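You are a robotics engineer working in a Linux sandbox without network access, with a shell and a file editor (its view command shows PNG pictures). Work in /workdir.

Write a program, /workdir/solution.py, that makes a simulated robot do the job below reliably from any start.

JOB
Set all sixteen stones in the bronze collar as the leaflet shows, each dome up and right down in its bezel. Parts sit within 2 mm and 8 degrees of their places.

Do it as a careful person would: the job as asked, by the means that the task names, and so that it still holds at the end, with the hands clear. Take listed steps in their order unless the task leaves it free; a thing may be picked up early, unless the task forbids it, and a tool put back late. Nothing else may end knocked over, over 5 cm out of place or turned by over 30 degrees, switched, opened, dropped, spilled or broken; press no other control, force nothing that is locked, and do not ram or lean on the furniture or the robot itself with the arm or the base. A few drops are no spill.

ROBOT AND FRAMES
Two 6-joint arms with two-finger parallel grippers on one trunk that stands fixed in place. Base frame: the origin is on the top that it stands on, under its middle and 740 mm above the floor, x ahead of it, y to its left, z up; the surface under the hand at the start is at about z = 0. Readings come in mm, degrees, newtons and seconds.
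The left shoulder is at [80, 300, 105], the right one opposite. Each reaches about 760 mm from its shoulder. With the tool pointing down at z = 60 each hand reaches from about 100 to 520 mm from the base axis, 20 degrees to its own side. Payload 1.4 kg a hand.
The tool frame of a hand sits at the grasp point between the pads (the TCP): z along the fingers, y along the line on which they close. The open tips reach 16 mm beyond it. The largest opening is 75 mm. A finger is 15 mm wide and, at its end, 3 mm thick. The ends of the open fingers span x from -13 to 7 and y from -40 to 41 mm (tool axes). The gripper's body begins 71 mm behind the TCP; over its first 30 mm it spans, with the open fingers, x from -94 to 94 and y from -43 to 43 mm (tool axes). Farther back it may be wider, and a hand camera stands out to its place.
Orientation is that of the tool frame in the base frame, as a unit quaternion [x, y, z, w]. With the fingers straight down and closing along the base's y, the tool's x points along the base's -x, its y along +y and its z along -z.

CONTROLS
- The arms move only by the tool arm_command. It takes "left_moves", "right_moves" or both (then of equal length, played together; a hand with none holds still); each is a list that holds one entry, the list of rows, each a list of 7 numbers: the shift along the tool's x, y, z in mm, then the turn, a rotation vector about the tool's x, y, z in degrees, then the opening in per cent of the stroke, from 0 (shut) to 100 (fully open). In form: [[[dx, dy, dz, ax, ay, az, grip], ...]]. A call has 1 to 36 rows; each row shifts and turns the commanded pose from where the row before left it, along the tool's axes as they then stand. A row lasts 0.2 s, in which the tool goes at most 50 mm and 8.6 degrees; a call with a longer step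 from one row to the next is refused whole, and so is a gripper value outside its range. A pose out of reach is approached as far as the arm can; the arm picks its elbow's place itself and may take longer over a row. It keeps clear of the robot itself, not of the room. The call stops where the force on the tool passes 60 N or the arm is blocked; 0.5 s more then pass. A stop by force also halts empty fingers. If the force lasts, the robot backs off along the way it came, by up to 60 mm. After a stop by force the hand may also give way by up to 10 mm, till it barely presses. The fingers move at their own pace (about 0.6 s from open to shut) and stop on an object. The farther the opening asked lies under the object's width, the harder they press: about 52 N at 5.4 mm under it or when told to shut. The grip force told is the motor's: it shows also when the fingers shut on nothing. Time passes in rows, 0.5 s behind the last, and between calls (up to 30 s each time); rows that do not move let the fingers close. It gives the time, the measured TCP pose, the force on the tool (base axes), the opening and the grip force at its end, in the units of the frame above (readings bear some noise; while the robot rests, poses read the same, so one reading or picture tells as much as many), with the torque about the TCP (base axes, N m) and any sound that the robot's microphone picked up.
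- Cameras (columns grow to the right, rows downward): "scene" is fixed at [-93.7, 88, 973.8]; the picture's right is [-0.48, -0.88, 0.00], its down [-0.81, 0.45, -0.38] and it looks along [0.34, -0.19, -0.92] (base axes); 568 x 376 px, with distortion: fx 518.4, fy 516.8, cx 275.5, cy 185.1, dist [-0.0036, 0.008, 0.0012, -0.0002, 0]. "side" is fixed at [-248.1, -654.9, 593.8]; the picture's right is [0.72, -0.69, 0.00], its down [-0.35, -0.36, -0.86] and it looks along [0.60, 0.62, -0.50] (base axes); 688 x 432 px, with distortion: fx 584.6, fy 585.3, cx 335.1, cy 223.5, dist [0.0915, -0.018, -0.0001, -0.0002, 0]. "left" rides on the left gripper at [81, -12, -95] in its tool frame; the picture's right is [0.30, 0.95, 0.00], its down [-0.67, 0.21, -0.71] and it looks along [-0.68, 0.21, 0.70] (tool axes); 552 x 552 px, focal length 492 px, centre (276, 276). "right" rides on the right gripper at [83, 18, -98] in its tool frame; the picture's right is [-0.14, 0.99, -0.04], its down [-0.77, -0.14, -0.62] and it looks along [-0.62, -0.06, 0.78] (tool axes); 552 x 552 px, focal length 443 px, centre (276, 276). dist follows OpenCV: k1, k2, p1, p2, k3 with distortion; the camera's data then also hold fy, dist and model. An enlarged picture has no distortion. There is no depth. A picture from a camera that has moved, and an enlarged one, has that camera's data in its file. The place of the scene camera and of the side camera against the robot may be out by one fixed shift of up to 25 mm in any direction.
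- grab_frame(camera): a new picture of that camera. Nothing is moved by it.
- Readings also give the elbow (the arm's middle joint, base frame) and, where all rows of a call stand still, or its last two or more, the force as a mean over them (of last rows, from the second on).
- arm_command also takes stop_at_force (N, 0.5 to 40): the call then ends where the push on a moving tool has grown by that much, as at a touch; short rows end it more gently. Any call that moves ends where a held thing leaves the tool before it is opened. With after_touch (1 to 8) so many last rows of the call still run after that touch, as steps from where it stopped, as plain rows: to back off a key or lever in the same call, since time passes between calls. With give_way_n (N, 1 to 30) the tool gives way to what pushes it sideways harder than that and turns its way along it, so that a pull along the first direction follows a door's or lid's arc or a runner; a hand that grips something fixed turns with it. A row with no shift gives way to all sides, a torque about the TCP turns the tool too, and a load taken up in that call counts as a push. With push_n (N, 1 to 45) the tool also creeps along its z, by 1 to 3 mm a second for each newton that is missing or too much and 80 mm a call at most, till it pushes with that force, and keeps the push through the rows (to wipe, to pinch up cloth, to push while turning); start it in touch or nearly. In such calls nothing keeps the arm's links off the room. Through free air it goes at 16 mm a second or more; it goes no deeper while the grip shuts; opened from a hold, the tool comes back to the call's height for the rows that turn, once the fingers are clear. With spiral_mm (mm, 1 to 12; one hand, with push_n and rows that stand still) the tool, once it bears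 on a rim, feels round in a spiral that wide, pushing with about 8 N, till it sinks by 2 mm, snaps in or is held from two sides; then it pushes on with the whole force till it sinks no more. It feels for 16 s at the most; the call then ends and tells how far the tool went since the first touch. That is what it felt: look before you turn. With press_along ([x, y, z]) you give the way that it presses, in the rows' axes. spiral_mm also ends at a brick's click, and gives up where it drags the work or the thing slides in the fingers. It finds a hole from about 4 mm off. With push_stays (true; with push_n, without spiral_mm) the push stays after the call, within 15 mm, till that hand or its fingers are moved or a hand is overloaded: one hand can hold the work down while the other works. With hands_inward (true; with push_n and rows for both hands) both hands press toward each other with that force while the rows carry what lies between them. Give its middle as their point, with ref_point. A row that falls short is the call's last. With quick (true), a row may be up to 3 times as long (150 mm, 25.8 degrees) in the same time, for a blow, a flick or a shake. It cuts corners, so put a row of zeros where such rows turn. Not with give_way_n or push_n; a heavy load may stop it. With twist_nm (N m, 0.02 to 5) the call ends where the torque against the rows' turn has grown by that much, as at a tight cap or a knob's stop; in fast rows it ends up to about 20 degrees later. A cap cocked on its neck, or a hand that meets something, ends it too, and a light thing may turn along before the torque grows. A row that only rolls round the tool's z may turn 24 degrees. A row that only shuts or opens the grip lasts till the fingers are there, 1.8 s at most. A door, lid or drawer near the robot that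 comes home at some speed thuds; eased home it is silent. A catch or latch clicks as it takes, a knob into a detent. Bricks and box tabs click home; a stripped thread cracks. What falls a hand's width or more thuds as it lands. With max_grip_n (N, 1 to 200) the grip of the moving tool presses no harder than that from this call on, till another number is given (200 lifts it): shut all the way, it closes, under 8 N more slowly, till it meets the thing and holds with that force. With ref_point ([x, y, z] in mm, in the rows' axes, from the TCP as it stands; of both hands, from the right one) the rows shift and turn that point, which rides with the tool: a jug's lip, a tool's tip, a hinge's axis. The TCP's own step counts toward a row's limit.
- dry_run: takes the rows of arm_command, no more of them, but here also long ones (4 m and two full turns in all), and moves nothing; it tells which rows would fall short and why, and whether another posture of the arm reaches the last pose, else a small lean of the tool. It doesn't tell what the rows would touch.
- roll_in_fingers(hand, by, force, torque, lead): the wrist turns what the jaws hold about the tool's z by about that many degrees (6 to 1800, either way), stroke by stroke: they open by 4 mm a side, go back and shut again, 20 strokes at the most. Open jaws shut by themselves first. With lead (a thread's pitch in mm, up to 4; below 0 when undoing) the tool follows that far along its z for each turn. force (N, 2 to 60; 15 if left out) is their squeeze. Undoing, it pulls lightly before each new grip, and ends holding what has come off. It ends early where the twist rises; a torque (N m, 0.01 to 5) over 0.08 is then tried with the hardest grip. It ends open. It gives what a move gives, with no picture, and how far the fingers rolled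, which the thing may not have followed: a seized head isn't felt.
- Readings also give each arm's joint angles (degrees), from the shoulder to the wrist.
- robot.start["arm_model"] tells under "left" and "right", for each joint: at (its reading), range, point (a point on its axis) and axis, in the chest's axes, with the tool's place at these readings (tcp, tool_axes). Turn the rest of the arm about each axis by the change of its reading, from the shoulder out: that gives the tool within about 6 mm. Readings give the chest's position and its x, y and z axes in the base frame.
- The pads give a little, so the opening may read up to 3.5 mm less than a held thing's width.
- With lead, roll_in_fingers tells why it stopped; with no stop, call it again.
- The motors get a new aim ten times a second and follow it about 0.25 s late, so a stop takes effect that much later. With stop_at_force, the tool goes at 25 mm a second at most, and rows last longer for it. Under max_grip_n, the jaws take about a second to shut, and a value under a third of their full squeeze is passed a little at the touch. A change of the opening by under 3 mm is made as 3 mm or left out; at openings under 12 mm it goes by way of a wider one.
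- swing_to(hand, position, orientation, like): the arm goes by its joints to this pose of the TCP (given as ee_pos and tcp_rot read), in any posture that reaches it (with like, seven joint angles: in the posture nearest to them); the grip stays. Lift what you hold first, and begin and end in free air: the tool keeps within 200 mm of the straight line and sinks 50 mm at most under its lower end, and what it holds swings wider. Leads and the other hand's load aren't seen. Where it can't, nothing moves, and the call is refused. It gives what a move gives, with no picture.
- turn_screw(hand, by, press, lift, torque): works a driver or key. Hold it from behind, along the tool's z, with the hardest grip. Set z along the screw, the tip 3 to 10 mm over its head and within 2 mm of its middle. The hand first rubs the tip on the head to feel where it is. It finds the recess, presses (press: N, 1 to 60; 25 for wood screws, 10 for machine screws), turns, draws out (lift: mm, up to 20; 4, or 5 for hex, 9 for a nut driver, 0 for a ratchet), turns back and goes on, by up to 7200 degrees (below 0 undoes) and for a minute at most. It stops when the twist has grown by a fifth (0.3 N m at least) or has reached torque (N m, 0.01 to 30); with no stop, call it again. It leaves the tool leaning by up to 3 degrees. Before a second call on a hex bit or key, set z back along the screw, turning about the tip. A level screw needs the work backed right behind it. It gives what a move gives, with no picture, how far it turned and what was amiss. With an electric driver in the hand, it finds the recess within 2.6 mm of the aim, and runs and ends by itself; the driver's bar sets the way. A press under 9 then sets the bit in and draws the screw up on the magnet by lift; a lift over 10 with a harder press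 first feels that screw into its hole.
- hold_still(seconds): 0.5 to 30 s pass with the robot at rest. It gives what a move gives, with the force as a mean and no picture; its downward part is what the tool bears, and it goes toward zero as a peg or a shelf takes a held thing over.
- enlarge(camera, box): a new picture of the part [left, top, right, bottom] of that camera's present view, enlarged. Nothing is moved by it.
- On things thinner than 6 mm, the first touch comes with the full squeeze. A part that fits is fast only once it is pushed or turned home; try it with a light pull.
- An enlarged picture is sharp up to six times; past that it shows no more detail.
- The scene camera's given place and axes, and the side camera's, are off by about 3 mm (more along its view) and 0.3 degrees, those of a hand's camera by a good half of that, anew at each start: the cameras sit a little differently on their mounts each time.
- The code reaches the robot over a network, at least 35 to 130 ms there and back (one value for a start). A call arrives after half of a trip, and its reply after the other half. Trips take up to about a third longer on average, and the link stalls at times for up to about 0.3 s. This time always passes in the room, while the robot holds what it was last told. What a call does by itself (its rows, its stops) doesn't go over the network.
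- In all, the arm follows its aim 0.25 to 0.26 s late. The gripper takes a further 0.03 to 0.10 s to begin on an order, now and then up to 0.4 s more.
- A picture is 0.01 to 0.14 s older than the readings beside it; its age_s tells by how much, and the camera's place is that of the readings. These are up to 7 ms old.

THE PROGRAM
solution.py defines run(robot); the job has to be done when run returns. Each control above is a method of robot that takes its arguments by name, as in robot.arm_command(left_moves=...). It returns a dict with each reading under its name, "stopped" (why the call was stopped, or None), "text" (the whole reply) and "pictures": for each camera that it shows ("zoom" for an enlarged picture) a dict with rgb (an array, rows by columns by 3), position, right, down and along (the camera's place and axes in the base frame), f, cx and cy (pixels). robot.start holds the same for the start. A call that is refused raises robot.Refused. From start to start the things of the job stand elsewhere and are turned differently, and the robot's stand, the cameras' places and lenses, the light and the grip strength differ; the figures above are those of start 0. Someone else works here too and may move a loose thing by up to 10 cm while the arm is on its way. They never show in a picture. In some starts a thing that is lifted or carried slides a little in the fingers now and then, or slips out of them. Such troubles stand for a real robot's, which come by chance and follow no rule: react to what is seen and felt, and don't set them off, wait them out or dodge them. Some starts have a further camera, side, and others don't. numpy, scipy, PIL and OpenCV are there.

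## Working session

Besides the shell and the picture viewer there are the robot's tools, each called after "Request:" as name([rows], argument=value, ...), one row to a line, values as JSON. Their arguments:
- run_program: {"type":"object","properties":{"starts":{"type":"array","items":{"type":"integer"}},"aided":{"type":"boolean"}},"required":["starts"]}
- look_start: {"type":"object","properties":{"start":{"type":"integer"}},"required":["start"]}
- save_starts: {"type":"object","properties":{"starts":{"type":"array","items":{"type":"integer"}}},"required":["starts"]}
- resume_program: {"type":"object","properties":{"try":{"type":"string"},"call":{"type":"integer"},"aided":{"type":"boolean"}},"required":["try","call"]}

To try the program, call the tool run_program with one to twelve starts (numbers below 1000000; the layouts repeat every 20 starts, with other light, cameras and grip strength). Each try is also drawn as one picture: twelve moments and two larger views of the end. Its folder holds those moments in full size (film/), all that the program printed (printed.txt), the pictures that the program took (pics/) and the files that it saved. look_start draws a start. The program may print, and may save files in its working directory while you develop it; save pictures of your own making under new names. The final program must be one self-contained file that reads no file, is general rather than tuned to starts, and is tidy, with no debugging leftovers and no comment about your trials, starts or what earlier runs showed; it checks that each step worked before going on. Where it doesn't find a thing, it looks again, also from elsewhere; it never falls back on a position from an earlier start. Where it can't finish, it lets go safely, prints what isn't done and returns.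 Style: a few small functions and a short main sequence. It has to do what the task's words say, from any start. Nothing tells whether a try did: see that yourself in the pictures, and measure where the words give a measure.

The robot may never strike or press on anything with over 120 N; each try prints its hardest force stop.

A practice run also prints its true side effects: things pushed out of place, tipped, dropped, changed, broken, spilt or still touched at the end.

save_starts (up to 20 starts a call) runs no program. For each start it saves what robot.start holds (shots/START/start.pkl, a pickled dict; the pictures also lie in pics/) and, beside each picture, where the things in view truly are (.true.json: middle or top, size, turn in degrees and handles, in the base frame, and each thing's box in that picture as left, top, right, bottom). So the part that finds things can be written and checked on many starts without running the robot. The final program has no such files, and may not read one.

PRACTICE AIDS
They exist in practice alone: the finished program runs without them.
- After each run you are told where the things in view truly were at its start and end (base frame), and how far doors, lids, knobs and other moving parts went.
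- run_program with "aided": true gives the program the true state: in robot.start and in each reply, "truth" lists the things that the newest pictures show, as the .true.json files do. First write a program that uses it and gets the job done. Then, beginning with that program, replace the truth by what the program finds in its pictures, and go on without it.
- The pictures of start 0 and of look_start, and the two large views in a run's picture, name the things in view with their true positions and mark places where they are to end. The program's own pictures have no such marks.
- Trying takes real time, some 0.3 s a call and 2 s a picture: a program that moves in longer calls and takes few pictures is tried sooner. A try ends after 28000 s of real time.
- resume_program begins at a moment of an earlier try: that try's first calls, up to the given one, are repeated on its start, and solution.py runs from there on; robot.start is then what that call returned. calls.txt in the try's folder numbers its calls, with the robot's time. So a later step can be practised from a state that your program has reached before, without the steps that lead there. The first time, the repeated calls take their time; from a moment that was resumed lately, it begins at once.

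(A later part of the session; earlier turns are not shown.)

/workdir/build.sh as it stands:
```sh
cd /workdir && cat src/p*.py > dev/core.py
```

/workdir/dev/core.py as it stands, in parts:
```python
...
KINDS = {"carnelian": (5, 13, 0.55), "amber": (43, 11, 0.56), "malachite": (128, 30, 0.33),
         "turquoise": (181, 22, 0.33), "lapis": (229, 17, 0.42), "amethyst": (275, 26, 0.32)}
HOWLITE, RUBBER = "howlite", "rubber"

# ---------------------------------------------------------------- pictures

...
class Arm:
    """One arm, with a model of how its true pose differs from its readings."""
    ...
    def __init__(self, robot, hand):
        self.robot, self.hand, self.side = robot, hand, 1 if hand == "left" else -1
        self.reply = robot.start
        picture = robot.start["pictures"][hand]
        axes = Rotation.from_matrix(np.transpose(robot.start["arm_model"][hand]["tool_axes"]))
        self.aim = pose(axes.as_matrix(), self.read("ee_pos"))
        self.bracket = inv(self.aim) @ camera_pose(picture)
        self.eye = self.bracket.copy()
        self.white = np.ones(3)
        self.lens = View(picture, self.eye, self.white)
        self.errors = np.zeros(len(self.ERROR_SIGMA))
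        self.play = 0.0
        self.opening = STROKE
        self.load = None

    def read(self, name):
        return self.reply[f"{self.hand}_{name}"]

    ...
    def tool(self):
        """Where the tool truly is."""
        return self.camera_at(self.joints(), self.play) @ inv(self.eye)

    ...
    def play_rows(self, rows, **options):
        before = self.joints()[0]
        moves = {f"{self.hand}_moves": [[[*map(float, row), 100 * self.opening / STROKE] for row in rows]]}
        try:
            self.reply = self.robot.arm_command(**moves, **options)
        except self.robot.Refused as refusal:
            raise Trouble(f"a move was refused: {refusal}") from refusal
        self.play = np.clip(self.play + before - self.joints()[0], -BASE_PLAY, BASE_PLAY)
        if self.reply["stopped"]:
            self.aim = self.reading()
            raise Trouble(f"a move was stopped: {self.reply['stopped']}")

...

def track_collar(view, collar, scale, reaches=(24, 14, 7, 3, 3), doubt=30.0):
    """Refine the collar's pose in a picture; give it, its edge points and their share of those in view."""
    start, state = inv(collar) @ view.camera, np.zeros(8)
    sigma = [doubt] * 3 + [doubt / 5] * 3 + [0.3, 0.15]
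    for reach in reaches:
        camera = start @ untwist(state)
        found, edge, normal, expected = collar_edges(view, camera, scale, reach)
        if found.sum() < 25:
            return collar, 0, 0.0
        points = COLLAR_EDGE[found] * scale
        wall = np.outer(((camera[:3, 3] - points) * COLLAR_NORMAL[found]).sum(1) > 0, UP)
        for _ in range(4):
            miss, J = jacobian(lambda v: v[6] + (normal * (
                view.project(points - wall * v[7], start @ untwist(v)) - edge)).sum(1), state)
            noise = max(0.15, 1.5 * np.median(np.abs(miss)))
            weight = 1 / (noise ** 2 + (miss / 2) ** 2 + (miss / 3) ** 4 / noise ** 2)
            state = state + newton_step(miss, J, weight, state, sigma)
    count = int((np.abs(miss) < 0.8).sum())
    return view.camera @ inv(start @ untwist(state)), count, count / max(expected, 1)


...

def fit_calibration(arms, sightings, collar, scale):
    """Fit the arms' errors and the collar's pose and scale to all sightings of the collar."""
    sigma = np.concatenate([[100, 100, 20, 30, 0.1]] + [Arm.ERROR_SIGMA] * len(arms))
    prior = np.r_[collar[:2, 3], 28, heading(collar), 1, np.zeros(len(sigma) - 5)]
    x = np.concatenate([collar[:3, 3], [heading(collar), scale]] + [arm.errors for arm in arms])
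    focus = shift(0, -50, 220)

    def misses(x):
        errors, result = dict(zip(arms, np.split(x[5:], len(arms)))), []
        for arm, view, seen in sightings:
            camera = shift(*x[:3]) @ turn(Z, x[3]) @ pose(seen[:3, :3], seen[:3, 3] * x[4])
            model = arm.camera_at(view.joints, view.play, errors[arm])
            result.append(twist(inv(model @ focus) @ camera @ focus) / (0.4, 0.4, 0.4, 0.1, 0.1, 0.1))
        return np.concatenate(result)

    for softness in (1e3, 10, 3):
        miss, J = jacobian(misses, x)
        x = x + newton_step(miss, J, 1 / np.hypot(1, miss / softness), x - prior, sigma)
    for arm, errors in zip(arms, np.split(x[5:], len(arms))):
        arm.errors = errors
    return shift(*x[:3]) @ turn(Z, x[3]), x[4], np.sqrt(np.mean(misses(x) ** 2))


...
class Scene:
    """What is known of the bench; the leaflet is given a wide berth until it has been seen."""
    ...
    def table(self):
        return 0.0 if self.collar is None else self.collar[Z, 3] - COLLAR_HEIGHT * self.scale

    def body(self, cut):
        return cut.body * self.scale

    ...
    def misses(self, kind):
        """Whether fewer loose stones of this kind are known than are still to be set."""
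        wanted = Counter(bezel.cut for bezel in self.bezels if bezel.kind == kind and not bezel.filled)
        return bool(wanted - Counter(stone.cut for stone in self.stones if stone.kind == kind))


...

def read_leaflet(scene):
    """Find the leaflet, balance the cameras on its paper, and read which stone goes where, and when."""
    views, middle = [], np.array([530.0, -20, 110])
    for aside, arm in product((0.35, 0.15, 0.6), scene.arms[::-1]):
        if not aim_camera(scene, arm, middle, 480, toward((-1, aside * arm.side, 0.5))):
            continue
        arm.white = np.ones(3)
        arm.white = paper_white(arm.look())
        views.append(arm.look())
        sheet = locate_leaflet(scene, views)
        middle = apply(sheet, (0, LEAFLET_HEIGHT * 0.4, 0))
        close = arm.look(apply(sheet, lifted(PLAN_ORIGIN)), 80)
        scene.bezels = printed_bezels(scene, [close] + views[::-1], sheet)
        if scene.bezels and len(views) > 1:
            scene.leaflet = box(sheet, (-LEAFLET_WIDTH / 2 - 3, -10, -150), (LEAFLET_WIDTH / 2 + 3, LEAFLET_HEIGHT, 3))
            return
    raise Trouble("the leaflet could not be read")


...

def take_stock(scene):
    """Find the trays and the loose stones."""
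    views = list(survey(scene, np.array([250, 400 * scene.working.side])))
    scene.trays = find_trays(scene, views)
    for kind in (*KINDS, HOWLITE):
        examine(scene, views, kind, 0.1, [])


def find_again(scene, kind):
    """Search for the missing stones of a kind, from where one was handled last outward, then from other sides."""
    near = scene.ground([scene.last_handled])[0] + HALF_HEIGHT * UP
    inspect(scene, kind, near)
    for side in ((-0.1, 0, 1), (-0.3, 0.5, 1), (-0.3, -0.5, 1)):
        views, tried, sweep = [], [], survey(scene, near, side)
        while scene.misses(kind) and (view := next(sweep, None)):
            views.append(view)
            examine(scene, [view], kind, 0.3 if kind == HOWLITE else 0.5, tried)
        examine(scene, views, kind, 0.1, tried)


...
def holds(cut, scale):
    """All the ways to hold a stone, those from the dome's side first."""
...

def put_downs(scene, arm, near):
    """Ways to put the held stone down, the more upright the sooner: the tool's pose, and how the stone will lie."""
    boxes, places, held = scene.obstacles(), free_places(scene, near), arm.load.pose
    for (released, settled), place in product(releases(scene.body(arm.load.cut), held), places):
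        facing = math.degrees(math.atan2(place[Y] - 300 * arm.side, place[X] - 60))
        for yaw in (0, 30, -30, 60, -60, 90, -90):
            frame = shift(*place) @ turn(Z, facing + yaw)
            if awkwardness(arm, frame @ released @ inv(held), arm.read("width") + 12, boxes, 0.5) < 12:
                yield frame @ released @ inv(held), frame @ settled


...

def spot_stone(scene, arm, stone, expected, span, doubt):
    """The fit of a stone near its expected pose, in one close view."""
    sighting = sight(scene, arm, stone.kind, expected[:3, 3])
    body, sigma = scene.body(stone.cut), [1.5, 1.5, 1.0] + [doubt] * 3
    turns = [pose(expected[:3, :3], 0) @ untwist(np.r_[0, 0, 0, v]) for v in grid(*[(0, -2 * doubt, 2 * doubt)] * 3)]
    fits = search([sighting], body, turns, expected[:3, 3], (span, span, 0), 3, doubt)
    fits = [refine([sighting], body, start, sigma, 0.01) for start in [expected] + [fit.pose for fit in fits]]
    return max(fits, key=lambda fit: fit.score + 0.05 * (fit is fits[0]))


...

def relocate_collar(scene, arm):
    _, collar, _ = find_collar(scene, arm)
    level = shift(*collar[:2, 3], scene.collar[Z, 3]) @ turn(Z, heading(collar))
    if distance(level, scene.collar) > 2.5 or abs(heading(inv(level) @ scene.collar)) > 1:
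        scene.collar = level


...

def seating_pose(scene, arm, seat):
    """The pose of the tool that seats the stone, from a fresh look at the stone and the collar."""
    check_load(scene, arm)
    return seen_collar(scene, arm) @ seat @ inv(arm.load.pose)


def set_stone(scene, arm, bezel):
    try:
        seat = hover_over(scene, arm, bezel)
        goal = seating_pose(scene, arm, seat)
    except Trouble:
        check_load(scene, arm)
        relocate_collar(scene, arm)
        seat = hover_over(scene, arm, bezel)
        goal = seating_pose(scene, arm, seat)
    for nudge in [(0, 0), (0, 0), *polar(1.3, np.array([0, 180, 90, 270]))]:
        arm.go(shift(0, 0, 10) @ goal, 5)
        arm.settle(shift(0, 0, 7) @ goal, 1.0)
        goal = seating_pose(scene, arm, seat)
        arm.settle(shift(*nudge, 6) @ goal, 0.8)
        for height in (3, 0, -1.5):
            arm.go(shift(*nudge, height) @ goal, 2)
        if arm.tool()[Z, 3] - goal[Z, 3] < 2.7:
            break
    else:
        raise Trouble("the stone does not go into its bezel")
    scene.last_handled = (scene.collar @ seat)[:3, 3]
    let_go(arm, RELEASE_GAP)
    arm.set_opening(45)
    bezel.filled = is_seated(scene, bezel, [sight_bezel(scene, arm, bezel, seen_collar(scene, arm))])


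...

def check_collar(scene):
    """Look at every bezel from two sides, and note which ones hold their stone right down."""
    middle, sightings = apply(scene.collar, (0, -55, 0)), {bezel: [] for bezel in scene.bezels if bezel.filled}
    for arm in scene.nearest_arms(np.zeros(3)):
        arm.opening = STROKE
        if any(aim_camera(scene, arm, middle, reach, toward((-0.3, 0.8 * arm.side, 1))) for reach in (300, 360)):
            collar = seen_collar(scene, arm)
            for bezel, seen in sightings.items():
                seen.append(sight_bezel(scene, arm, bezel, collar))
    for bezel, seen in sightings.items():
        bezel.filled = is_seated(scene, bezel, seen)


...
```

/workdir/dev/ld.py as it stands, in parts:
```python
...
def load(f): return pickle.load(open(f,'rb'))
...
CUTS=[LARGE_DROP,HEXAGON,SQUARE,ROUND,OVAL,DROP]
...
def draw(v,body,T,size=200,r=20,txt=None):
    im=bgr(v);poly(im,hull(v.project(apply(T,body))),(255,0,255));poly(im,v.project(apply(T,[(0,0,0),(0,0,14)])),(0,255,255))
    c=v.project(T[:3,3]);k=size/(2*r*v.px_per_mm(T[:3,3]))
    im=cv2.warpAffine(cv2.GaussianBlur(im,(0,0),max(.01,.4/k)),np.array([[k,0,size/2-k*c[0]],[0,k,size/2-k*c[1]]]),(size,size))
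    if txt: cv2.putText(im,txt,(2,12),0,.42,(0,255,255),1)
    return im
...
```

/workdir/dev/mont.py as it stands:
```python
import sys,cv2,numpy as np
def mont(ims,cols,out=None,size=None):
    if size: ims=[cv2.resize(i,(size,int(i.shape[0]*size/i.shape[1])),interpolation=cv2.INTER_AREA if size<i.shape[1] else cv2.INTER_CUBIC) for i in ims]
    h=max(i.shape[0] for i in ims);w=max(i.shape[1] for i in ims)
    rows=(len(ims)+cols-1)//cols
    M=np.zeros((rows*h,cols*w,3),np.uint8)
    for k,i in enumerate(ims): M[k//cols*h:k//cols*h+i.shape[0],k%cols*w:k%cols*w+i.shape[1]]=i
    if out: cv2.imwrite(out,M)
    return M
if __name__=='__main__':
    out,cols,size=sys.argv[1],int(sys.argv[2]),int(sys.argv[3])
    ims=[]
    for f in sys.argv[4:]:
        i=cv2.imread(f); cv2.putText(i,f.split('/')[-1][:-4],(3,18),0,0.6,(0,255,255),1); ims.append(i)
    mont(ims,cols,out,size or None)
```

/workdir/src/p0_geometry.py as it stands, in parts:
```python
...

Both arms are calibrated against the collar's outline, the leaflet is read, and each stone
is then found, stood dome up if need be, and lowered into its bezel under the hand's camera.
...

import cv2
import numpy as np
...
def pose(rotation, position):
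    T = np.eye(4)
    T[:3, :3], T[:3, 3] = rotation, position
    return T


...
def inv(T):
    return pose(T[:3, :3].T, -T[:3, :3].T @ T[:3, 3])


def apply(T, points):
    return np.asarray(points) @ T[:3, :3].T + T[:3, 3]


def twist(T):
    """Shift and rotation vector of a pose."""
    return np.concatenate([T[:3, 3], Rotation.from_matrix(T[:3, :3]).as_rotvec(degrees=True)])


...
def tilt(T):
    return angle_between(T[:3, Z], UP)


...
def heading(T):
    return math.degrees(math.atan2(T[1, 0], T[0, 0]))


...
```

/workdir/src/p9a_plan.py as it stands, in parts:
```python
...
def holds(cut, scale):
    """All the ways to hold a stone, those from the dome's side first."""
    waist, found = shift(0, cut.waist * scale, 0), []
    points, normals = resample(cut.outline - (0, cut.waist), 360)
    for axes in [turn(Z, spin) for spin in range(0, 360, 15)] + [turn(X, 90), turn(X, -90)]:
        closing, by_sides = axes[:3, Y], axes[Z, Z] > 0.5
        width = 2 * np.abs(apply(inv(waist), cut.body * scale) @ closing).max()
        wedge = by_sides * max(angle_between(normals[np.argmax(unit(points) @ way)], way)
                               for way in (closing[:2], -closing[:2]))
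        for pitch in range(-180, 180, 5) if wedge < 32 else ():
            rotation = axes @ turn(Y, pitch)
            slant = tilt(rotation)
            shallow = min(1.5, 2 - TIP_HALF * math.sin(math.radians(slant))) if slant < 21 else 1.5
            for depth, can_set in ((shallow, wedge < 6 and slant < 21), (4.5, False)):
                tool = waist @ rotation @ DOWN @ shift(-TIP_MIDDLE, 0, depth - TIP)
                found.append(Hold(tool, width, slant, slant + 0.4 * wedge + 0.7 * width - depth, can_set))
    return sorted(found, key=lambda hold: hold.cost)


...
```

```bash
cd /workdir && cat > dev/hook.py <<'E'
"""logging harness"""
from ld import *
import core,os,traceback,resource,copy
class Proxy:
    def __init__(s,r,n=0): s.r=r;s.n=n;s.start=r.start;s.Refused=r.Refused;s.clock=r.start.get('clock',0);s.truth=r.start.get('truth')
    def __getattr__(s,k):
        f=getattr(s.r,k)
        def g(**kw):
            s.n+=1;x=f(**kw);s.clock=x.get('clock',s.clock)
            if x.get('truth') and k!='arm_command': s.truth=x['truth']
            t=x.get('text','')
            if k=='arm_command':
                if x['stopped']: P('!! STOP',x['stopped'])
                for l in t.split('\n'):
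                    if 'sound' in l.lower() or 'thud' in l.lower(): P('!! SOUND',l[:150])
                for h in('left','right'):
                    if h+'_moves' in kw and np.linalg.norm(x[h+'_contact_force'])>22: P('!! FORCE',h,x[h+'_contact_force'])
            return x
        return g
G=dict(depth=0,views=[],ims={},calls=[])
def P(*a): print('%4d %4d %4d'%(G['px'].n,G['px'].clock,time.process_time()),' '*G['depth'],*a,file=G['out'])
def ps(T): return '(%.1f %.1f %.1f t%.0f h%.0f)'%(*T[:3,3],tilt(T),heading(T))
def nm(o): return o.kind[:5]+'-'+o.cut.name[:4]
def img(k,im): G['ims'].setdefault(k,[]).append(cv2.imencode('.jpg',im,[1,92])[1])
def wrap(name,pre=None,post=None):
    f=getattr(core,name)
    def g(*a,**k):
        if pre: pre(*a,**k)
        G['depth']+=bool(pre)
        try: r=f(*a,**k)
        except Trouble as e:
            if not hasattr(e,'said'): P('!! TROUBLE',name,e);e.said=1
            raise
        finally: G['depth']-=bool(pre)
        if post: post(r,*a,**k)
        return r
    setattr(core,name,g)
def state(sc):
    s=copy.copy(sc);s.arms=[copy.copy(a) for a in sc.arms]
    s.working=s.arms[sc.arms.index(sc.working)] if sc.working else None
    for a in s.arms:
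        a.robot=None;a.reply={k:v for k,v in a.reply.items() if k not in('pictures','arm_model','text','truth')};a.lens=copy.copy(a.lens);a.lens.rgb=None;a.lens.hidden=np.broadcast_to(np.uint8(0),a.lens.hidden.shape)[:,:0];a.shape=sc.arms[0].lens.hidden.shape
    return pickle.dumps(s)
def unstate(b,px=None):
    s=pickle.loads(b)
    for a in s.arms: a.robot=px;a.lens.hidden=np.zeros(a.shape,np.uint8)
    return s
def install():
    look=Arm.look
    def lk(arm,*a):
        v=look(arm,*a);v.n=G['px'].n+1
        G['views'].append(dict(n=v.n,hand=arm.hand,camera=v.camera,tool=v.tool,white=arm.white,width=arm.read('width'),truth=G['px'].truth));return v
    Arm.look=lk
    def cp(tag,sc,*x): G['calls'].append((tag,G['px'].n,state(sc),x))
    wrap('calibrate',lambda sc:G.update(sc=sc),lambda r,sc:P('cal',round(sc.scale,3),ps(sc.collar),[(a.bracket-a.eye)[:3,3] for a in sc.arms],G['mis']))
    wrap('fit_calibration',None,lambda r,a,s,*x:G.update(mis=(len(s),round(float(r[2]),2))))
    wrap('read_leaflet',lambda sc:cp('leaf',sc),lambda r,sc:P('leaflet',[b.kind[:3] for b in sc.bezels[::2]],[a.white for a in sc.arms]))
    wrap('take_stock',lambda sc:cp('stock',sc),lambda r,sc:P('stock',len(sc.stones),'trays',len(sc.trays),'missing',[k for k in(*KINDS,HOWLITE) if sc.misses(k)]))
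    wrap('find_again',lambda sc,k:P('find_again',k,sc.last_handled))
    def sg(r,sc,arm,kind,p,*a): G['last']=r;G.setdefault('S',[]).append(r);del G['S'][:-6];G['views'][-1].update(kind=kind,p=p,hidden=cv2.imencode('.png',r.view.hidden)[1])
    wrap('sight',None,sg)
    def fc(r,sc,S,cut,p): G['fits'][cut]=max(r,key=lambda f:f.score)
    wrap('fit_cut',None,fc)
    def i0(sc,k,p): G.update(S=[],fits={},ns=len(sc.stones))
    def i1(r,sc,k,p):
        ok=len(sc.stones)>G['ns'];F=G['fits']
        G['calls'].append(('inspect',G['px'].n,None,(k,p,[s.view.n for s in G['S']],{c.name:(f.score,f.pose) for c,f in F.items()},ok)))
        if not F: P('inspect',k,p,'no fit',len(G['S']));return
        c=max(F,key=lambda c:F[c].score);f=F[c]
        P('inspect',k[:5],'OK' if ok else 'no',len(G['S']),c.name[:4],ps(f.pose),'h%.1f'%(f.pose[2,3]-sc.table()),'d%.0f'%math.dist(p,f.pose[:3,3]),[round(float(x.score),2) for x in F.values()])
        for s in (G['S']*3)[:3]: img('inspect',draw(s.view,sc.body(c),f.pose,130,22,'%d %.2f%s'%(s.view.n,f.score,'' if ok else ' NO')))
    wrap('inspect',i0,i1)
    def a0(sc,b): cp('advance',sc,sc.bezels.index(b));P('== advance',sc.bezels.index(b),nm(b))
    wrap('advance',a0)
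    wrap('pick',lambda sc,m:P('pick',m.arm.hand,nm(m.stone),ps(m.stone.pose),'slant %.0f w %.0f cost %.0f/%.0f'%(m.hold.slant,m.hold.width,m.cost,m.hold.cost)),lambda r,sc,m:P(' width',m.arm.read('width')))
    def ss(f,sc,arm,st,ex,*a):
        t=inv(arm.tool());P('spot','held' if arm.load else 'lying','%.2f seen %.2f'%(f.score,f.seen),(t@f.pose)[:3,3],'d',(t@f.pose-t@ex)[:3,3],twist(t@f.pose@inv(ex)@inv(t))[3:].round(0))
        G['calls'].append(('spot',G['last'].view.n,None,(st.kind,st.cut.name,ex,f.pose,f.score,bool(arm.load))))
        img('spot',draw(G['last'].view,sc.body(st.cut),f.pose,160,20,'%d %.2f'%(G['last'].view.n,f.score)))
    wrap('spot_stone',None,ss)
    wrap('put_down',lambda sc,arm,b=None:(cp('put',sc,sc.bezels.index(b) if b else None),P('put_down')),lambda r,sc,*a:P(' at',sc.last_handled))
    wrap('set_stone',lambda sc,arm,b:P('set'))
    wrap('let_go',lambda arm,*a:P('let_go',ps(arm.tool()@arm.load.pose) if arm.load else '','off',(arm.tool()-G['goal'])[:3,3] if a else '',arm.read('contact_force')))
    wrap('seating_pose',None,lambda r,sc,arm,seat:(G.update(goal=r),P('tool-goal',(arm.tool()-r)[:3,3],twist(inv(r)@arm.tool())[3:].round(1))))
    def tc(r,v,c,s,*a):
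        if len(a)>1:
            p=v.tool[:3,3];P('collar',r[1],round(r[2],2),apply(r[0]@inv(c),p)-p,twist(inv(c)@r[0])[3:]);G['views'][-1].update(hidden=cv2.imencode('.png',v.hidden)[1]);G['calls'].append(('track',v.n,None,(c,s,r)))
    wrap('track_collar',None,tc)
    wrap('relocate_collar',lambda sc,a:P('!! relocate'),lambda r,sc,a:P(ps(sc.collar)))
    wrap('refine',None,lambda r,*a,**k:G.update(R=G.get('R',[])[-1:]+[r]))
    def se(r,sc,b,S):
        f=max(G['R'],key=lambda f:f.score);P('seated' if r else '!! NOT SEATED',nm(b),'%.2f'%f.score,twist(inv(b.seat)@f.pose).round(1))
        G['calls'].append(('seated',G['px'].n,None,(b.kind,b.cut.name,b.seat,[(s.view.n,s.view.camera) for s in S],r)))
        for s in S: img('spot' if len(S)==1 else 'final',draw(s.view,sc.body(b.cut),f.pose,160,20,'%d S%d %.2f'%(s.view.n,r,f.score)))
    wrap('is_seated',None,se)
    wrap('check_collar',lambda sc:(cp('check',sc),P('== check')))
    wrap('recover',lambda sc:P('recover'))
def main(robot,resume=None,body=None):
    G['out']=open('log.txt','w',buffering=1);G['px']=px=Proxy(robot)
    if resume:
        tag,n,b,x=next(c for c in load('/workdir/runs/%s/log.pkl'%resume[0])['calls'] if c[1]==resume[1] and c[2]);px.n=n
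        sc=G['sc']=unstate(b,px);cuts={c.name:c for c in CUTS}
        for o in sc.stones+sc.bezels+[a.load for a in sc.arms if a.load]: o.cut=cuts[o.cut.name]
        Scene.__init__=lambda s,r:s.__dict__.update(sc.__dict__)
        G['mis']=0
        for k in ['calibrate','read_leaflet','take_stock'][:{'leaf':1,'stock':2}.get(tag,3)]: setattr(core,k,lambda sc:None)
    install()
    try: (body or core.run)(px)
    except Exception: P('!! CRASH',traceback.format_exc());print('CRASH')
    P('end mem',resource.getrusage(0).ru_maxrss//1024)
    pickle.dump(dict(views={v['n']:v for v in G['views']},calls=G['calls'],scene=state(G['sc']),truth0=robot.start.get('truth')),open('log.pkl','wb'))
    for k,ims in G['ims'].items():
        per={'inspect':72}.get(k,50)
        for i in range(0,len(ims),per): mont([cv2.imdecode(x,1) for x in ims[i:i+per]],12 if k=='inspect' else 10,'%s%d.jpg'%(k,i//per))
E
cat > solution.py <<'E'
import sys
sys.path.insert(0,'/workdir/dev')
import hook
def run(robot): hook.main(robot)
E
sed -i 's/^import cv2$/import cv2/' src/p0_geometry.py; sh build.sh; python -c "
import sys;sys.path.insert(0,'dev')
from hook import *
for c in CUTS:
    t=time.time();H=holds(c,1.0);print(c.name,c.waist,len(H),sum(h.can_set for h in H),round(time.time()-t,2),sorted({round(h.width,1) for h in H if h.can_set}))
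"; git add -A src dev/*.py build.sh >/dev/null; git commit -qm wip
```

```text
large drop -4.224999904632568 2880 90 0.04 [np.float64(22.8), np.float64(22.9)]
hexagon -5.8170723512562e-16 3744 54 0.05 [np.float64(16.5)]
square 0.0 3744 72 0.05 [np.float64(13.9), np.float64(17.6)]
cabochon -4.546501225155476e-16 3744 216 0.05 [np.float64(14.8), np.float64(14.9)]
oval -7.317264580236908e-16 3744 18 0.06 [np.float64(15.9)]
drop -4.0 2880 90 0.04 [np.float64(17.8), np.float64(17.9)]bash: git: command not found
bash: git: command not found
```

```bash
cd /workdir && sed -i 's/wedge < 6 and/wedge < 8 and/' src/p9a_plan.py && sh build.sh && mkdir -p bak && cp -r src bak/src1
```

```text
(no output)
```

Request:
run_program(starts=[2,9], aided=true)

```text
start 2: the program ran to its end; ended at 86 s after 63 calls; force stops 0; side effects: none; picture: runs/010_start2/film.png
truly, at the start (base frame, mm): collar setting block middle [306.0, -99.0, 14.0], turned -91.0 degrees; carnelian oval middle [364.0, 153.0, 13.0], turned 78.0 degrees; amethyst oval middle [288.0, -397.0, 13.0], turned 89.0 degrees; malachite drop middle [352.0, -386.0, 13.0], turned 157.0 degrees; turquoise drop middle [336.0, -321.0, 13.0], turned -74.0 degrees; large lapis drop middle [439.0, 231.0, 4.0], turned 133.0 degrees; turquoise drop middle [227.0, -380.0, 13.0], turned 115.0 degrees; malachite drop middle [373.0, 100.0, 13.0], turned 41.0 degrees; amethyst oval middle [217.0, -315.0, 13.0], turned 98.0 degrees; carnelian oval middle [189.0, 94.0, 4.0], turned 23.0 degrees; malachite cabochon middle [446.0, -390.0, 4.0], turned 45.0 degrees; lapis square middle [256.0, 221.0, 13.0], turned -126.0 degrees; amber square middle [320.0, 132.0, 13.0], turned -133.0 degrees;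 howlite hexagon middle [294.0, -358.0, 13.0], turned -127.0 degrees; amber square middle [277.0, -306.0, 13.0], turned -28.0 degrees; lapis square middle [191.0, 138.0, 4.0], turned 172.0 degrees
truly, at the end (base frame, mm): collar setting block middle [306.0, -99.0, 14.0], turned -91.0 degrees; carnelian oval middle [364.0, 153.0, 13.0], turned 78.0 degrees; amethyst oval middle [288.0, -397.0, 13.0], turned 89.0 degrees; malachite drop middle [352.0, -386.0, 13.0], turned 157.0 degrees; turquoise drop middle [336.0, -321.0, 13.0], turned -74.0 degrees; large lapis drop middle [439.0, 231.0, 4.0], turned 133.0 degrees; turquoise drop middle [227.0, -380.0, 13.0], turned 115.0 degrees; malachite drop middle [373.0, 100.0, 13.0], turned 41.0 degrees; amethyst oval middle [217.0, -315.0, 13.0], turned 98.0 degrees; carnelian oval middle [189.0, 94.0, 4.0], turned 23.0 degrees; malachite cabochon middle [446.0, -390.0, 4.0], turned 45.0 degrees; lapis square middle [256.0, 221.0, 13.0], turned -126.0 degrees; amber square middle [320.0, 132.0, 13.0], turned -133.0 degrees; howlite hexagon middle [294.0, -358.0, 13.0], turned -127.0 degrees; amber square middle [277.0, -306.0, 13.0], turned -28.0 degrees; lapis square middle [191.0, 138.0, 4.0], turned 172.0 degrees
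Stopped: the right arm could not be calibrated.
Not set: all stones.

start 9: the program ran to its end; ended at 2704 s after 1876 calls; force stops 1, the hardest at 60 N; side effects: none; picture: runs/010_start9/film.png
truly, at the start (base frame, mm): collar setting block middle [298.0, -95.0, 13.0], turned -96.0 degrees; carnelian oval middle [177.0, -346.0, 11.0], turned 141.0 degrees; amethyst oval middle [257.0, -298.0, 3.0], turned -132.0 degrees; malachite drop middle [312.0, -423.0, 11.0], turned -155.0 degrees; turquoise drop middle [310.0, -338.0, 11.0], turned -31.0 degrees; large lapis drop middle [363.0, 196.0, 10.0], turned -174.0 degrees; turquoise drop middle [295.0, 147.0, 11.0], turned -34.0 degrees; malachite drop middle [170.0, -414.0, 11.0], turned -145.0 degrees; amethyst oval middle [333.0, 70.0, 11.0], turned 106.0 degrees; carnelian oval middle [367.0, 143.0, 11.0], turned 142.0 degrees; malachite cabochon middle [250.0, -383.0, 11.0], turned -174.0 degrees; lapis square middle [413.0, -397.0, 3.0], turned 173.0 degrees; amber square middle [320.0, 207.0, 3.0], turned -129.0 degrees; howlite hexagon middle [369.0, -431.0, 11.0], turned -42.0 degrees; amber square middle [217.0, 194.0, 3.0], turned 125.0 degrees; lapis square middle [422.0, 215.0, 4.0], turned -1.0 degrees
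truly, at the end (base frame, mm): collar setting block middle [298.0, -95.0, 13.0], turned -96.0 degrees; carnelian oval middle [325.0, -195.0, 32.0], turned 167.0 degrees; amethyst oval middle [292.0, -181.0, 32.0], turned -34.0 degrees; malachite drop middle [281.0, -28.0, 32.0], turned -139.0 degrees; turquoise drop middle [260.0, -55.0, 32.0], turned -118.0 degrees; large lapis drop middle [249.0, -89.0, 32.0], turned -97.0 degrees; turquoise drop middle [251.0, -125.0, 32.0], turned -74.0 degrees; malachite drop middle [267.0, -157.0, 32.0], turned -54.0 degrees; amethyst oval middle [312.0, -9.0, 32.0], turned 23.0 degrees; carnelian oval middle [347.0, -3.0, 32.0], turned 1.0 degrees; malachite cabochon middle [343.0, -38.0, 32.0], turned -171.0 degrees; lapis square middle [304.0, -146.0, 32.0], turned -133.0 degrees; amber square middle [288.0, -122.0, 32.0], turned -70.0 degrees; howlite hexagon middle [284.0, -93.0, 32.0], turned -95.0 degrees; amber square middle [294.0, -66.0, 32.0], turned 55.0 degrees; lapis square middle [315.0, -46.0, 32.0], turned -151.0 degrees
amber square: the stone does not go into its bezel
carnelian oval: the stone no longer lies as it did
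carnelian oval: the collar is not seen where it was
carnelian oval: the stone no longer lies as it did
carnelian oval: the fingers did not get round the stone
carnelian oval: the stone no longer lies as it did
All sixteen stones are set.
```

```bash
cd /workdir; cat runs/010_start2/log.txt; wc runs/010_start9/log.txt; ls runs/010_start9; head -75 runs/010_start9/log.txt | cut -c1-170; tail -20 runs/010_start9/log.txt
```

```text
  61   77    5   !! TROUBLE calibrate the right arm could not be calibrated
  63   85    5  end mem 187
  669  8872 48272 runs/010_start9/log.txt
calls.txt
film
film.png
final0.jpg
final1.jpg
inspect0.jpg
inspect1.jpg
inspect2.jpg
log.pkl
log.txt
pics
printed.txt
solution.py
spot0.jpg
spot1.jpg
spot2.jpg
spot3.jpg
  71  101    8  cal 0.924 (346.6 -101.3 24.0 t0 h-97) [array([-0.2 ,  2.61, -0.57]), array([-2.25, -1.17,  1.03])] (26, 1.21)
  80  113   12  leaflet ['how', 'amb', 'lap', 'mal', 'tur', 'mal', 'ame', 'car'] [array([1.08, 0.97, 0.95], dtype=float32), array([1.03, 0.98, 0.99], dtype=float32)]
 155  275   19   inspect carne OK 3 oval (367.3 145.0 10.0 t1 h-38) h14.8 d4 [0.69]
 166  302   24   inspect carne OK 5 oval (176.4 -346.8 11.1 t2 h142) h15.9 d8 [0.63]
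 172  318   27   inspect amber no 3 squa (341.7 -158.0 22.0 t30 h2) h26.8 d8 [0.27]
 179  336   30   inspect amber OK 3 squa (320.5 209.1 1.8 t0 h52) h6.6 d3 [0.51]
 189  362   35   inspect amber OK 5 squa (215.8 195.6 2.4 t0 h37) h7.2 d3 [0.66]
 196  382   39   inspect malac OK 3 drop (311.7 -424.7 10.9 t1 h-155) h15.7 d4 [0.25, 0.66]
 202  396   42   inspect malac OK 3 drop (169.9 -414.1 10.9 t0 h-144) h15.7 d4 [0.35, 0.68]
 209  414   45   inspect malac OK 3 cabo (370.5 42.8 1.8 t89 h-164) h6.6 d6 [0.63, 0.33]
 216  439   49   inspect malac OK 3 cabo (249.7 -384.2 10.6 t0 h5) h15.4 d3 [0.74, 0.27]
 223  456   51   inspect turqu OK 3 drop (294.7 148.5 10.5 t2 h-34) h15.3 d4 [0.64]
 232  480   56   inspect turqu OK 4 drop (309.7 -338.6 10.8 t0 h-31) h15.6 d5 [0.72]
 238  497   60   inspect lapis OK 3 squa (413.3 -398.0 2.1 t90 h-45) h6.9 d1 [0.71, 0.18]
 245  513   63   inspect lapis OK 3 larg (363.3 197.2 9.1 t38 h-174) h13.9 d7 [0.26, 0.76]
 255  541   73   inspect lapis OK 5 squa (422.7 216.0 3.8 t89 h178) h8.6 d3 [0.72, 0.2]
 262  562   76   inspect ameth OK 3 oval (257.3 -297.3 1.9 t0 h47) h6.7 d7 [0.67]
 273  591   81   inspect ameth OK 5 oval (333.5 70.5 9.9 t1 h-74) h14.7 d3 [0.69]
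 284  618   86   inspect howli no 5 hexa (167.9 -334.8 -0.0 t91 h3) h4.8 d11 [0.33]
 290  632   90   inspect howli no 3 hexa (172.8 -439.3 8.4 t90 h2) h13.2 d5 [0.27]
 300  657   95   inspect howli no 5 hexa (168.0 -334.3 -1.4 t88 h76) h3.4 d18 [0.34]
 306  675   98   inspect howli no 3 hexa (368.9 -336.1 6.5 t55 h-128) h11.3 d8 [0.18]
 315  700  102   inspect howli no 4 hexa (244.9 185.3 7.9 t113 h28) h12.7 d4 [0.23]
 323  722  106   inspect howli OK 3 hexa (369.2 -431.6 11.6 t1 h-42) h16.4 d2 [0.73]
 323  722  106  stock 16 trays 2 missing []
 323  722  106  == advance 0 howli-hexa
 323  722  106   pick right howli-hexa (369.2 -431.6 11.6 t1 h-42) slant 0 w 15 cost 12/9
 326  725  106    spot lying 0.76 seen 1.00 [ 2.3  -1.44 36.99] d [ 0.82 -0.59  0.1 ] [ 0.  0. -0.]
 335  733  106    spot held 0.73 seen 0.41 [ 0.83 -0.11 14.47] d [ 0.25 -0.32  0.94] [ 4. -7.  1.]
 335  733  106    width 14.4
 335  733  106   set
 337  738  106    spot held 0.90 seen 0.40 [ 1.6   0.03 13.25] d [ 0.77  0.14 -1.22] [-0.  2.  0.]
 338  738  106    collar 194 1.02 [-0.54 -0.19  0.43] [-0.09  0.07  0.04]
 338  738  106    tool-goal [ 1.84 -1.85 26.38] [0.5 1.4 0.4]
 341  740  106    spot held 0.92 seen 0.40 [ 1.38  0.39 13.19] d [-0.22  0.36 -0.06] [-0.  1.  0.]
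 342  740  106    collar 192 1.02 [-0.19  0.05  0.34] [-0.11  0.12  0.02]
 342  740  106    tool-goal [ 0.22 -0.58  6.83] [0.1 0.8 0.3]
 347  745  106    let_go (285.4 -94.1 32.8 t0 h-97) off [0.53 0.   1.5 ] [1.8, 0.9, 4.0]
 352  750  106    collar 247 0.98 [-0.55 -0.05  0.35] [-0.13  0.11  0.08]
 353  750  106    seated howli-hexa 0.75 [-0.  -0.   0.2 -0.1  0.   1.2]
 353  750  106  == advance 1 amber-squa
 353  750  106   pick left amber-squa (215.8 195.6 2.4 t0 h37) slant 5 w 13 cost 15/13
 357  757  106    spot lying 0.70 seen 1.00 [ 3.64 -1.65 37.49] d [-0.12 -0.66  0.32] [ 0. -0.  1.]
 365  765  107    spot held 0.71 seen 0.49 [ 2.22 -0.38 16.49] d [-0.23 -5.45  0.58] [-4. -0. -3.]
 365  765  107    width 12.0
 365  765  107   set
 367  768  107    spot held 0.72 seen 0.49 [ 2.63  0.02 16.55] d [0.41 0.4  0.05] [0. 0. 0.]
 368  768  107    collar 391 1.02 [-0.47  0.3  -0.67] [-0.13 -0.08 -0.08]
 368  768  107    tool-goal [ 3.1   1.15 29.37] [ 0.4 -0.9 -0.5]
 373  772  107    spot held 0.54 seen 0.49 [ 2.64 -0.29 16.56] d [ 0.01 -0.31  0.01] [-0.  0.  0.]
 374  772  107    collar 306 1.02 [-0.73  0.41 -0.23] [-0.1  -0.17 -0.06]
 374  772  107    tool-goal [ 0.07 -0.87  5.  ] [0.  0.5 0.2]
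 378  776  107    let_go (294.4 -66.4 31.3 t0 h-34) off [0.11 0.3  0.6 ] [2.8, -3.4, 2.1]
 383  780  107    collar 274 1.04 [-0.09  0.51 -0.32] [-0.09 -0.14  0.03]
 384  780  107    seated amber-squa 0.65 [-0.1 -0.   0.4 -0.1  0.5 -1.2]
 384  780  107  == advance 2 amber-squa
 384  780  107   pick left amber-squa (320.5 209.1 1.8 t0 h52) slant 10 w 13 cost 23/18
 387  787  107    spot lying 0.90 seen 1.00 [ 6.2  -1.14 41.2 ] d [-0.37  0.44 -0.16] [1. 0. 1.]
 393  793  107    spot held 0.58 seen 0.45 [ 1.38 -0.39 16.14] d [ 0.76  2.46 -0.17] [3. 8. 6.]
 393  793  107    width 12.0
 393  793  107   set
 395  798  107    spot held 0.58 seen 0.44 [ 1.53 -0.23 16.25] d [0.15 0.16 0.11] [ 1.  0. -1.]
 396  798  107    collar 236 1.05 [-0.13 -0.13 -0.31] [-0.09 -0.1  -0.01]
 396  798  107    tool-goal [ 0.9   1.44 27.16] [ 0.6 -0.1 -0.9]
 399  800  107    spot held 0.66 seen 0.46 [ 1.76 -0.38 15.2 ] d [ 0.23 -0.15 -1.05] [-9.  8. -7.]
 400  800  107    collar 188 1.06 [ 0.04 -0.2  -0.02] [-0.02 -0.07 -0.02]
 400  800  107    tool-goal [-1.18 -1.77  8.08] [-8.9  7.5 -7. ]
 411  809  108    spot held 0.58 seen 0.46 [ 2.14 -0.43 15.34] d [ 0.38 -0.05  0.14] [ 0. -0. -0.]
 412  809  108    collar 209 0.96 [ 0.16 -0.23  0.03] [-0.02 -0.09  0.02]
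 412  809  108    tool-goal [ 0.35 -0.07  5.74] [ 0.1 -0.1 -0.2]
 422  817  108    spot held 0.62 seen 0.45 [ 1.82 -0.48 15.31] d [-0.32 -0.05 -0.03] [-1. -8.  1.]
 423  817  108    collar 208 0.95 [-0.23 -0.51 -0.04] [-0.06 -0.14 -0.05]
 423  817  108    tool-goal [-0.68  1.42  6.8 ] [-0.6 -7.6  0.8]
 434  826  108    spot held 0.68 seen 0.45 [ 2.36  0.25 14.76] d [ 0.54  0.73 -0.55] [10. -0.  6.]
 435  826  108    collar 203 1.09 [-0.   -0.24 -0.48] [-0.17 -0.19 -0.01]
1838 2686  231  == check
1840 2688  231   collar 360 1.22 [0.63 0.13 0.62] [-0.01  0.14 -0.06]
1859 2698  231   collar 428 1.23 [ 0.33 -1.06 -0.14] [-0.1   0.03 -0.29]
1875 2698  232   seated howli-hexa 0.56 [-0.2  0.1 -0.7 -0.2 -0.2  1.4]
1875 2698  232   seated amber-squa 0.59 [-0.5  0.1 -0.7  0.1 -0.8 -0.8]
1875 2698  232   seated amber-squa 0.59 [ 0.1  0.4 -0.7  1.4 -0.8 -0.5]
1875 2698  232   seated lapis-squa 0.45 [-0.2  0.1 -0.   0.7  0.   0.5]
1875 2698  232   seated lapis-squa 0.45 [ 0.3  0.6 -0.4 -0.4  0.2 -0.3]
1875 2698  232   seated malac-cabo 0.43 [-0.1 -0.2 -0.8  1.5 -1.  -0.3]
1875 2698  232   seated malac-cabo 0.42 [ 0.4  0.6 -0.3  1.1  0.4  0.4]
1875 2698  232   seated lapis-larg 0.53 [-0.2 -0.2 -0.6 -0.3 -0.3 -0.6]
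1875 2698  232   seated turqu-drop 0.44 [-0.2  0.1 -0.6 -1.2  0.9  0.8]
1875 2698  232   seated turqu-drop 0.52 [-0.   0.  -0.5 -0.2 -0.4  1.6]
1875 2698  232   seated malac-drop 0.47 [-0.4 -0.1 -0.8 -0.5  0.1 -0.1]
1875 2698  232   seated malac-drop 0.46 [ 0.1  0.3 -0.5 -0.2  0.7  0. ]
1875 2698  232   seated ameth-oval 0.48 [-0.5 -0.5 -0.9  0.1  0.7  2. ]
1875 2698  232   seated ameth-oval 0.58 [ 0.2  0.5 -0.3  0.1  0.4 -0.7]
1875 2698  232   seated carne-oval 0.36 [-0.  -0.4 -0.6  1.5  0.3 -1.1]
1875 2698  232   seated carne-oval 0.37 [ 0.4  0.3 -0.4 -0.4 -0.5  2.2]
1876 2704  232  end mem 422
```

View /workdir/runs/010_start9/film.png

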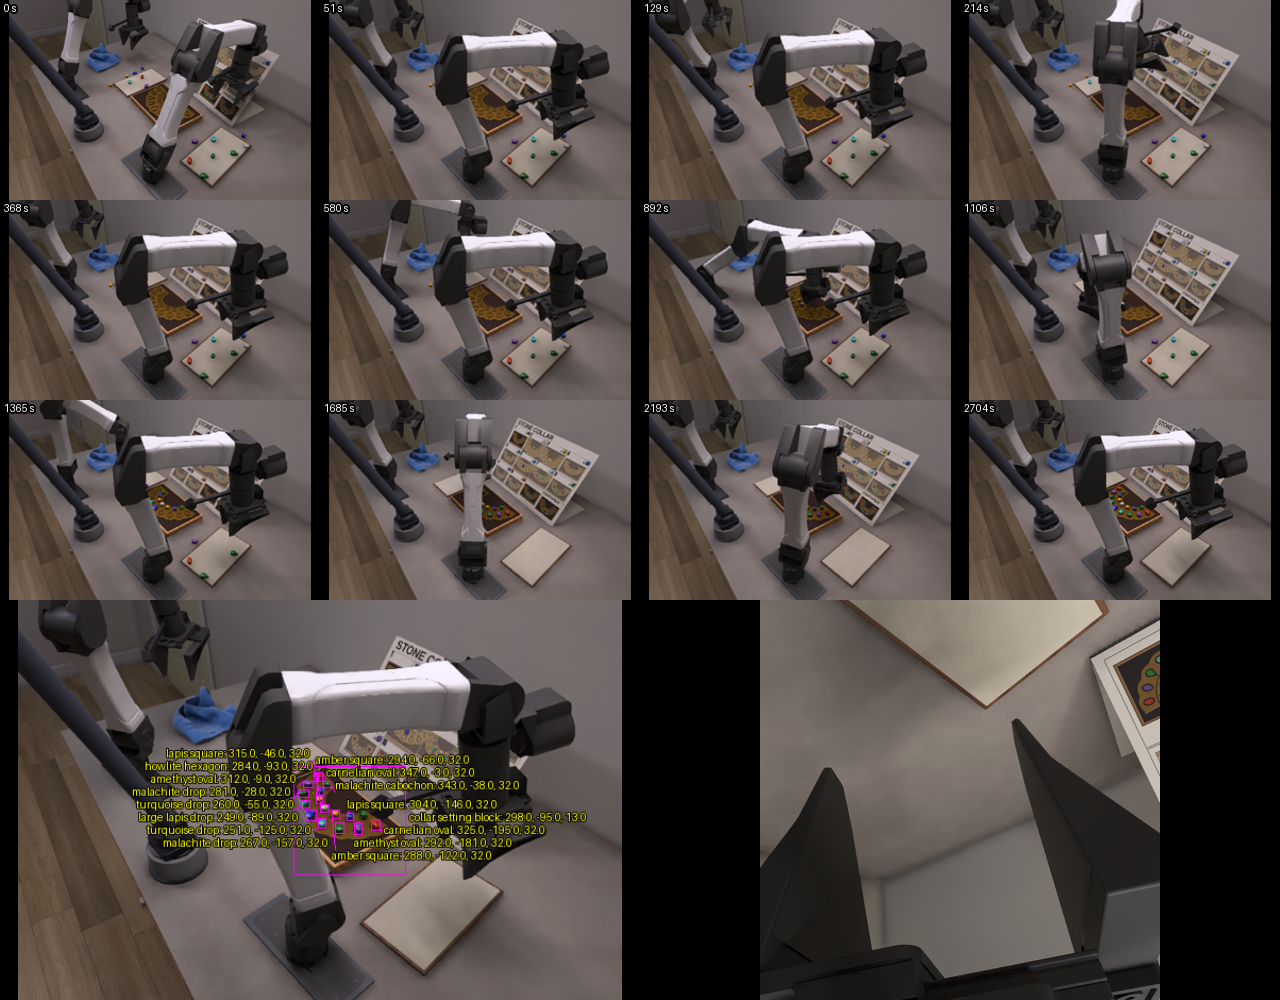

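```bash
cd /workdir && grep -nE "advance|!!|pick|put_down| at |find_again" runs/010_start9/log.txt | sed -n '4,200p' | cut -c1-150 | awk '{$2="";$3="";$4="";print}' | grep -v advance | cut -c1-130
```

```text
42:    pick left amber-squa (215.8 195.6 2.4 t0 h37) slant 5 w 13 cost 15/13
57:    pick left amber-squa (320.5 209.1 1.8 t0 h52) slant 10 w 13 cost 23/18
83:    !! TROUBLE set_stone the stone does not go into its bezel
85:    put_down
87:    at [280. 230. 2.7]
89:    find_again amber [280. 230. 2.7]
91:    pick left amber-squa (280.3 229.5 1.6 t0 h72) slant 10 w 13 cost 20/18
106:    pick left lapis-squa (422.7 216.0 3.8 t89 h178) slant 45 w 16 cost 57/52
110:    put_down
112:    at [420. 150. 12.08]
114:    find_again lapis [420. 150. 12.08]
116:    pick left lapis-squa (421.5 150.5 10.7 t1 h-158) slant 0 w 13 cost 11/7
131:    pick right lapis-squa (413.3 -398.0 2.1 t90 h-45) slant 90 w 14 cost 98/95
135:    put_down
137:    at [ 350. -270. 1.63]
139:    find_again lapis [ 350. -270. 1.63]
141:    pick right lapis-squa (350.5 -270.6 2.0 t90 h-84) slant 45 w 13 cost 56/52
145:    put_down
147:    at [ 180. -110. 3.04]
149:    find_again lapis [ 180. -110. 3.04]
151:    pick right lapis-squa (180.3 -110.5 1.4 t0 h-62) slant 0 w 13 cost 9/7
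166:    pick right malac-cabo (249.7 -384.2 10.6 t0 h5) slant 0 w 14 cost 10/8
184:    pick right malac-cabo (370.5 42.8 1.8 t89 h-164) slant 85 w 14 cost 101/92
188:    put_down
190:    at [430. -20. 2.07]
192:    find_again malachite [430. -20. 2.07]
194:    pick right malac-cabo (429.0 -21.0 4.3 t89 h170) slant 55 w 14 cost 68/65
198:    put_down
200:    at [200. 50. 3.85]
202:    find_again malachite [200. 50. 3.85]
204:    pick right malac-cabo (198.1 50.8 2.2 t0 h5) slant 0 w 14 cost 9/8
219:    pick left lapis-larg (363.3 197.2 9.1 t38 h-174) slant 0 w 21 cost 21/13
234:    pick right turqu-drop (309.7 -338.6 10.8 t0 h-31) slant 0 w 16 cost 13/10
249:    pick left turqu-drop (294.7 148.5 10.5 t2 h-34) slant 0 w 16 cost 17/10
264:    pick right malac-drop (311.7 -424.7 10.9 t1 h-155) slant 0 w 16 cost 12/10
279:    pick right malac-drop (169.9 -414.1 10.9 t0 h-144) slant 0 w 16 cost 11/10
294:    pick left ameth-oval (333.5 70.5 9.9 t1 h-74) slant 0 w 15 cost 13/10
318:1007    right ameth-oval (257.3 -297.3 1.9 t0 h47) slant 0 w 15 cost 12/10
333:1037    right carne-oval (176.4 -346.8 11.1 t2 h142) slant 0 w 15 cost 15/10
349:1070    right carne-oval (367.3 145.0 10.0 t1 h-38) slant 20 w 15 cost 33/32
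373:1151    NOT SEATED lapis-squa 0.28 [ 0.1 -0.3 0.3 -0.1 -0.1 0.4]
378:1151    NOT SEATED turqu-drop 0.45 [ 0.1 0.3 -1.6 0.6 -0.4 0.4]
379:1151    NOT SEATED turqu-drop 0.30 [-0.3 0.3 1. 0.3 -0.8 0.6]
380:1151    NOT SEATED malac-drop 0.30 [-1. -0.3 0.2 -1.5 0.2 0.9]
383:1151    NOT SEATED ameth-oval 0.40 [ 0.3 0.6 1.3 1.3 2. -1.4]
384:1151    NOT SEATED carne-oval 0.29 [-0.2 -0.7 0.2 -4.7 -0.6 -3.1]
385:1151    NOT SEATED carne-oval 0.17 [ 0.2 0.6 0. 4.7 2.1 -0.7]
387:1151    lapis [ 325.46 -196. 30.97]
390:1171    right lapis-squa (316.4 -47.6 32.7 t0 h30) slant 0 w 13 cost 9/7
405:1202    turquoise [316.18 -47.35 30.97]
409:1231    right turqu-drop (260.7 -56.4 31.8 t0 h-119) slant 0 w 16 cost 14/10
424:1262    right turqu-drop (253.0 -125.8 31.9 t5 h-76) slant 0 w 16 cost 18/10
454:1349    malachite [ 252.61 -125.46 30.97]
457:1363    left malac-drop (282.2 -27.7 31.4 t2 h-138) slant 0 w 17 cost 15/12
472:1394    amethyst [282.4 -28.52 30.97]
475:1415    right ameth-oval (292.9 -182.1 31.7 t0 h148) slant 0 w 15 cost 11/10
490:1444    carnelian [ 292.92 -182.14 30.97]
495:1494    right carne-oval (325.7 -196.7 31.5 t0 h164) slant 0 w 15 cost 14/10
497:1497    TROUBLE pick the stone no longer lies as it did
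500:1498    carnelian [ 325.73 -196.68 31.53]
503:1522    right carne-oval (325.8 -196.6 31.2 t0 h165) slant 0 w 15 cost 14/10
516:1549    FORCE right [-2.8, -3.0, 22.1]
517:1550    FORCE right [-4.9, -5.6, 21.5]
518:1551    FORCE right [-4.5, -4.0, 22.9]
519:1552    FORCE right [-3.5, -4.1, 24.5]
520:1553    FORCE right [-2.6, -3.7, 25.1]
525:1557    FORCE right [-4.3, -7.3, 26.5]
526:1558    FORCE right [-5.6, -9.9, 27.3]
527:1559    FORCE right [-4.1, -6.6, 30.2]
528:1560    FORCE right [-2.6, -6.1, 32.3]
529:1561    FORCE right [-4.6, -9.7, 31.5]
530:1562    FORCE right [-5.8, -10.7, 33.5]
531:1563    FORCE right [-5.1, -9.1, 32.8]
532:1564    FORCE right [-6.3, -8.8, 32.7]
533:1565    FORCE right [-5.0, -10.7, 34.1]
534:1566    FORCE right [-6.5, -10.1, 32.2]
539:1570    FORCE right [-6.6, -11.1, 33.5]
540:1571    FORCE right [-4.3, -8.2, 37.5]
541:1572    FORCE right [-5.2, -10.0, 38.6]
542:1573    FORCE right [-6.2, -11.2, 40.6]
543:1574    FORCE right [-6.9, -14.0, 42.1]
544:1575    FORCE right [-6.9, -13.8, 44.1]
545:1576    FORCE right [-4.4, -9.4, 44.6]
546:1577    FORCE right [-8.3, -15.1, 44.0]
547:1578    FORCE right [-7.2, -13.8, 43.2]
548:1579    FORCE right [-4.4, -9.4, 45.2]
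552:1582    TROUBLE seating_pose the collar is not seen where it was
554:1583    FORCE right [-1.3, -6.0, 33.7]
555:1583   
556:1584    STOP stopped in row 10 (right hand): the force on the tool passed its limit at 60 N (the readings are from after the s
557:1584    TROUBLE put_down a move was stopped: stopped in row 10 (right hand): the force on the tool passed its limit at 60 N (t
559:1584    carnelian [ 325.79 -196.58 31.17]
568:1643    right carne-oval (348.2 -3.9 31.9 t0 h-0) slant 0 w 15 cost 16/10
570:1646    TROUBLE pick the stone no longer lies as it did
573:1647    carnelian [343.6 -11.18 58.18]
576:1669    right carne-oval (441.9 -49.1 2.8 t179 h77) slant 140 w 17 cost 158/155
580:1679   
582:1687    [ 170. -140. 5.97]
584:1687    carnelian [ 170. -140. 5.97]
586:1693    right carne-oval (177.3 -134.4 1.8 t91 h-163) slant 65 w 22 cost 97/87
590:1704   
592:1712    [180. -70. 4.61]
594:1712    carnelian [180. -70. 4.61]
596:1718    right carne-oval (177.1 -64.1 1.7 t0 h-82) slant 0 w 15 cost 15/10
612:1749    right carne-oval (332.7 -27.9 33.4 t73 h-62) slant 35 w 22 cost 64/49
614:1758    TROUBLE pick the fingers did not get round the stone
617:1759    carnelian [332.67 -27.93 33.36]
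619:1769    right carne-oval (332.4 -28.1 34.1 t73 h-64) slant 35 w 22 cost 63/49
621:1772    TROUBLE pick the stone no longer lies as it did
624:1773    carnelian [332.38 -28.08 34.09]
626:1779    right carne-oval (332.4 -29.1 33.5 t71 h-67) slant 30 w 22 cost 60/44
630:1790   
632:1798    [200. 60. 3.51]
634:1798    carnelian [200. 60. 3.51]
636:1806    right carne-oval (198.9 59.7 2.5 t3 h162) slant 0 w 15 cost 12/10
```

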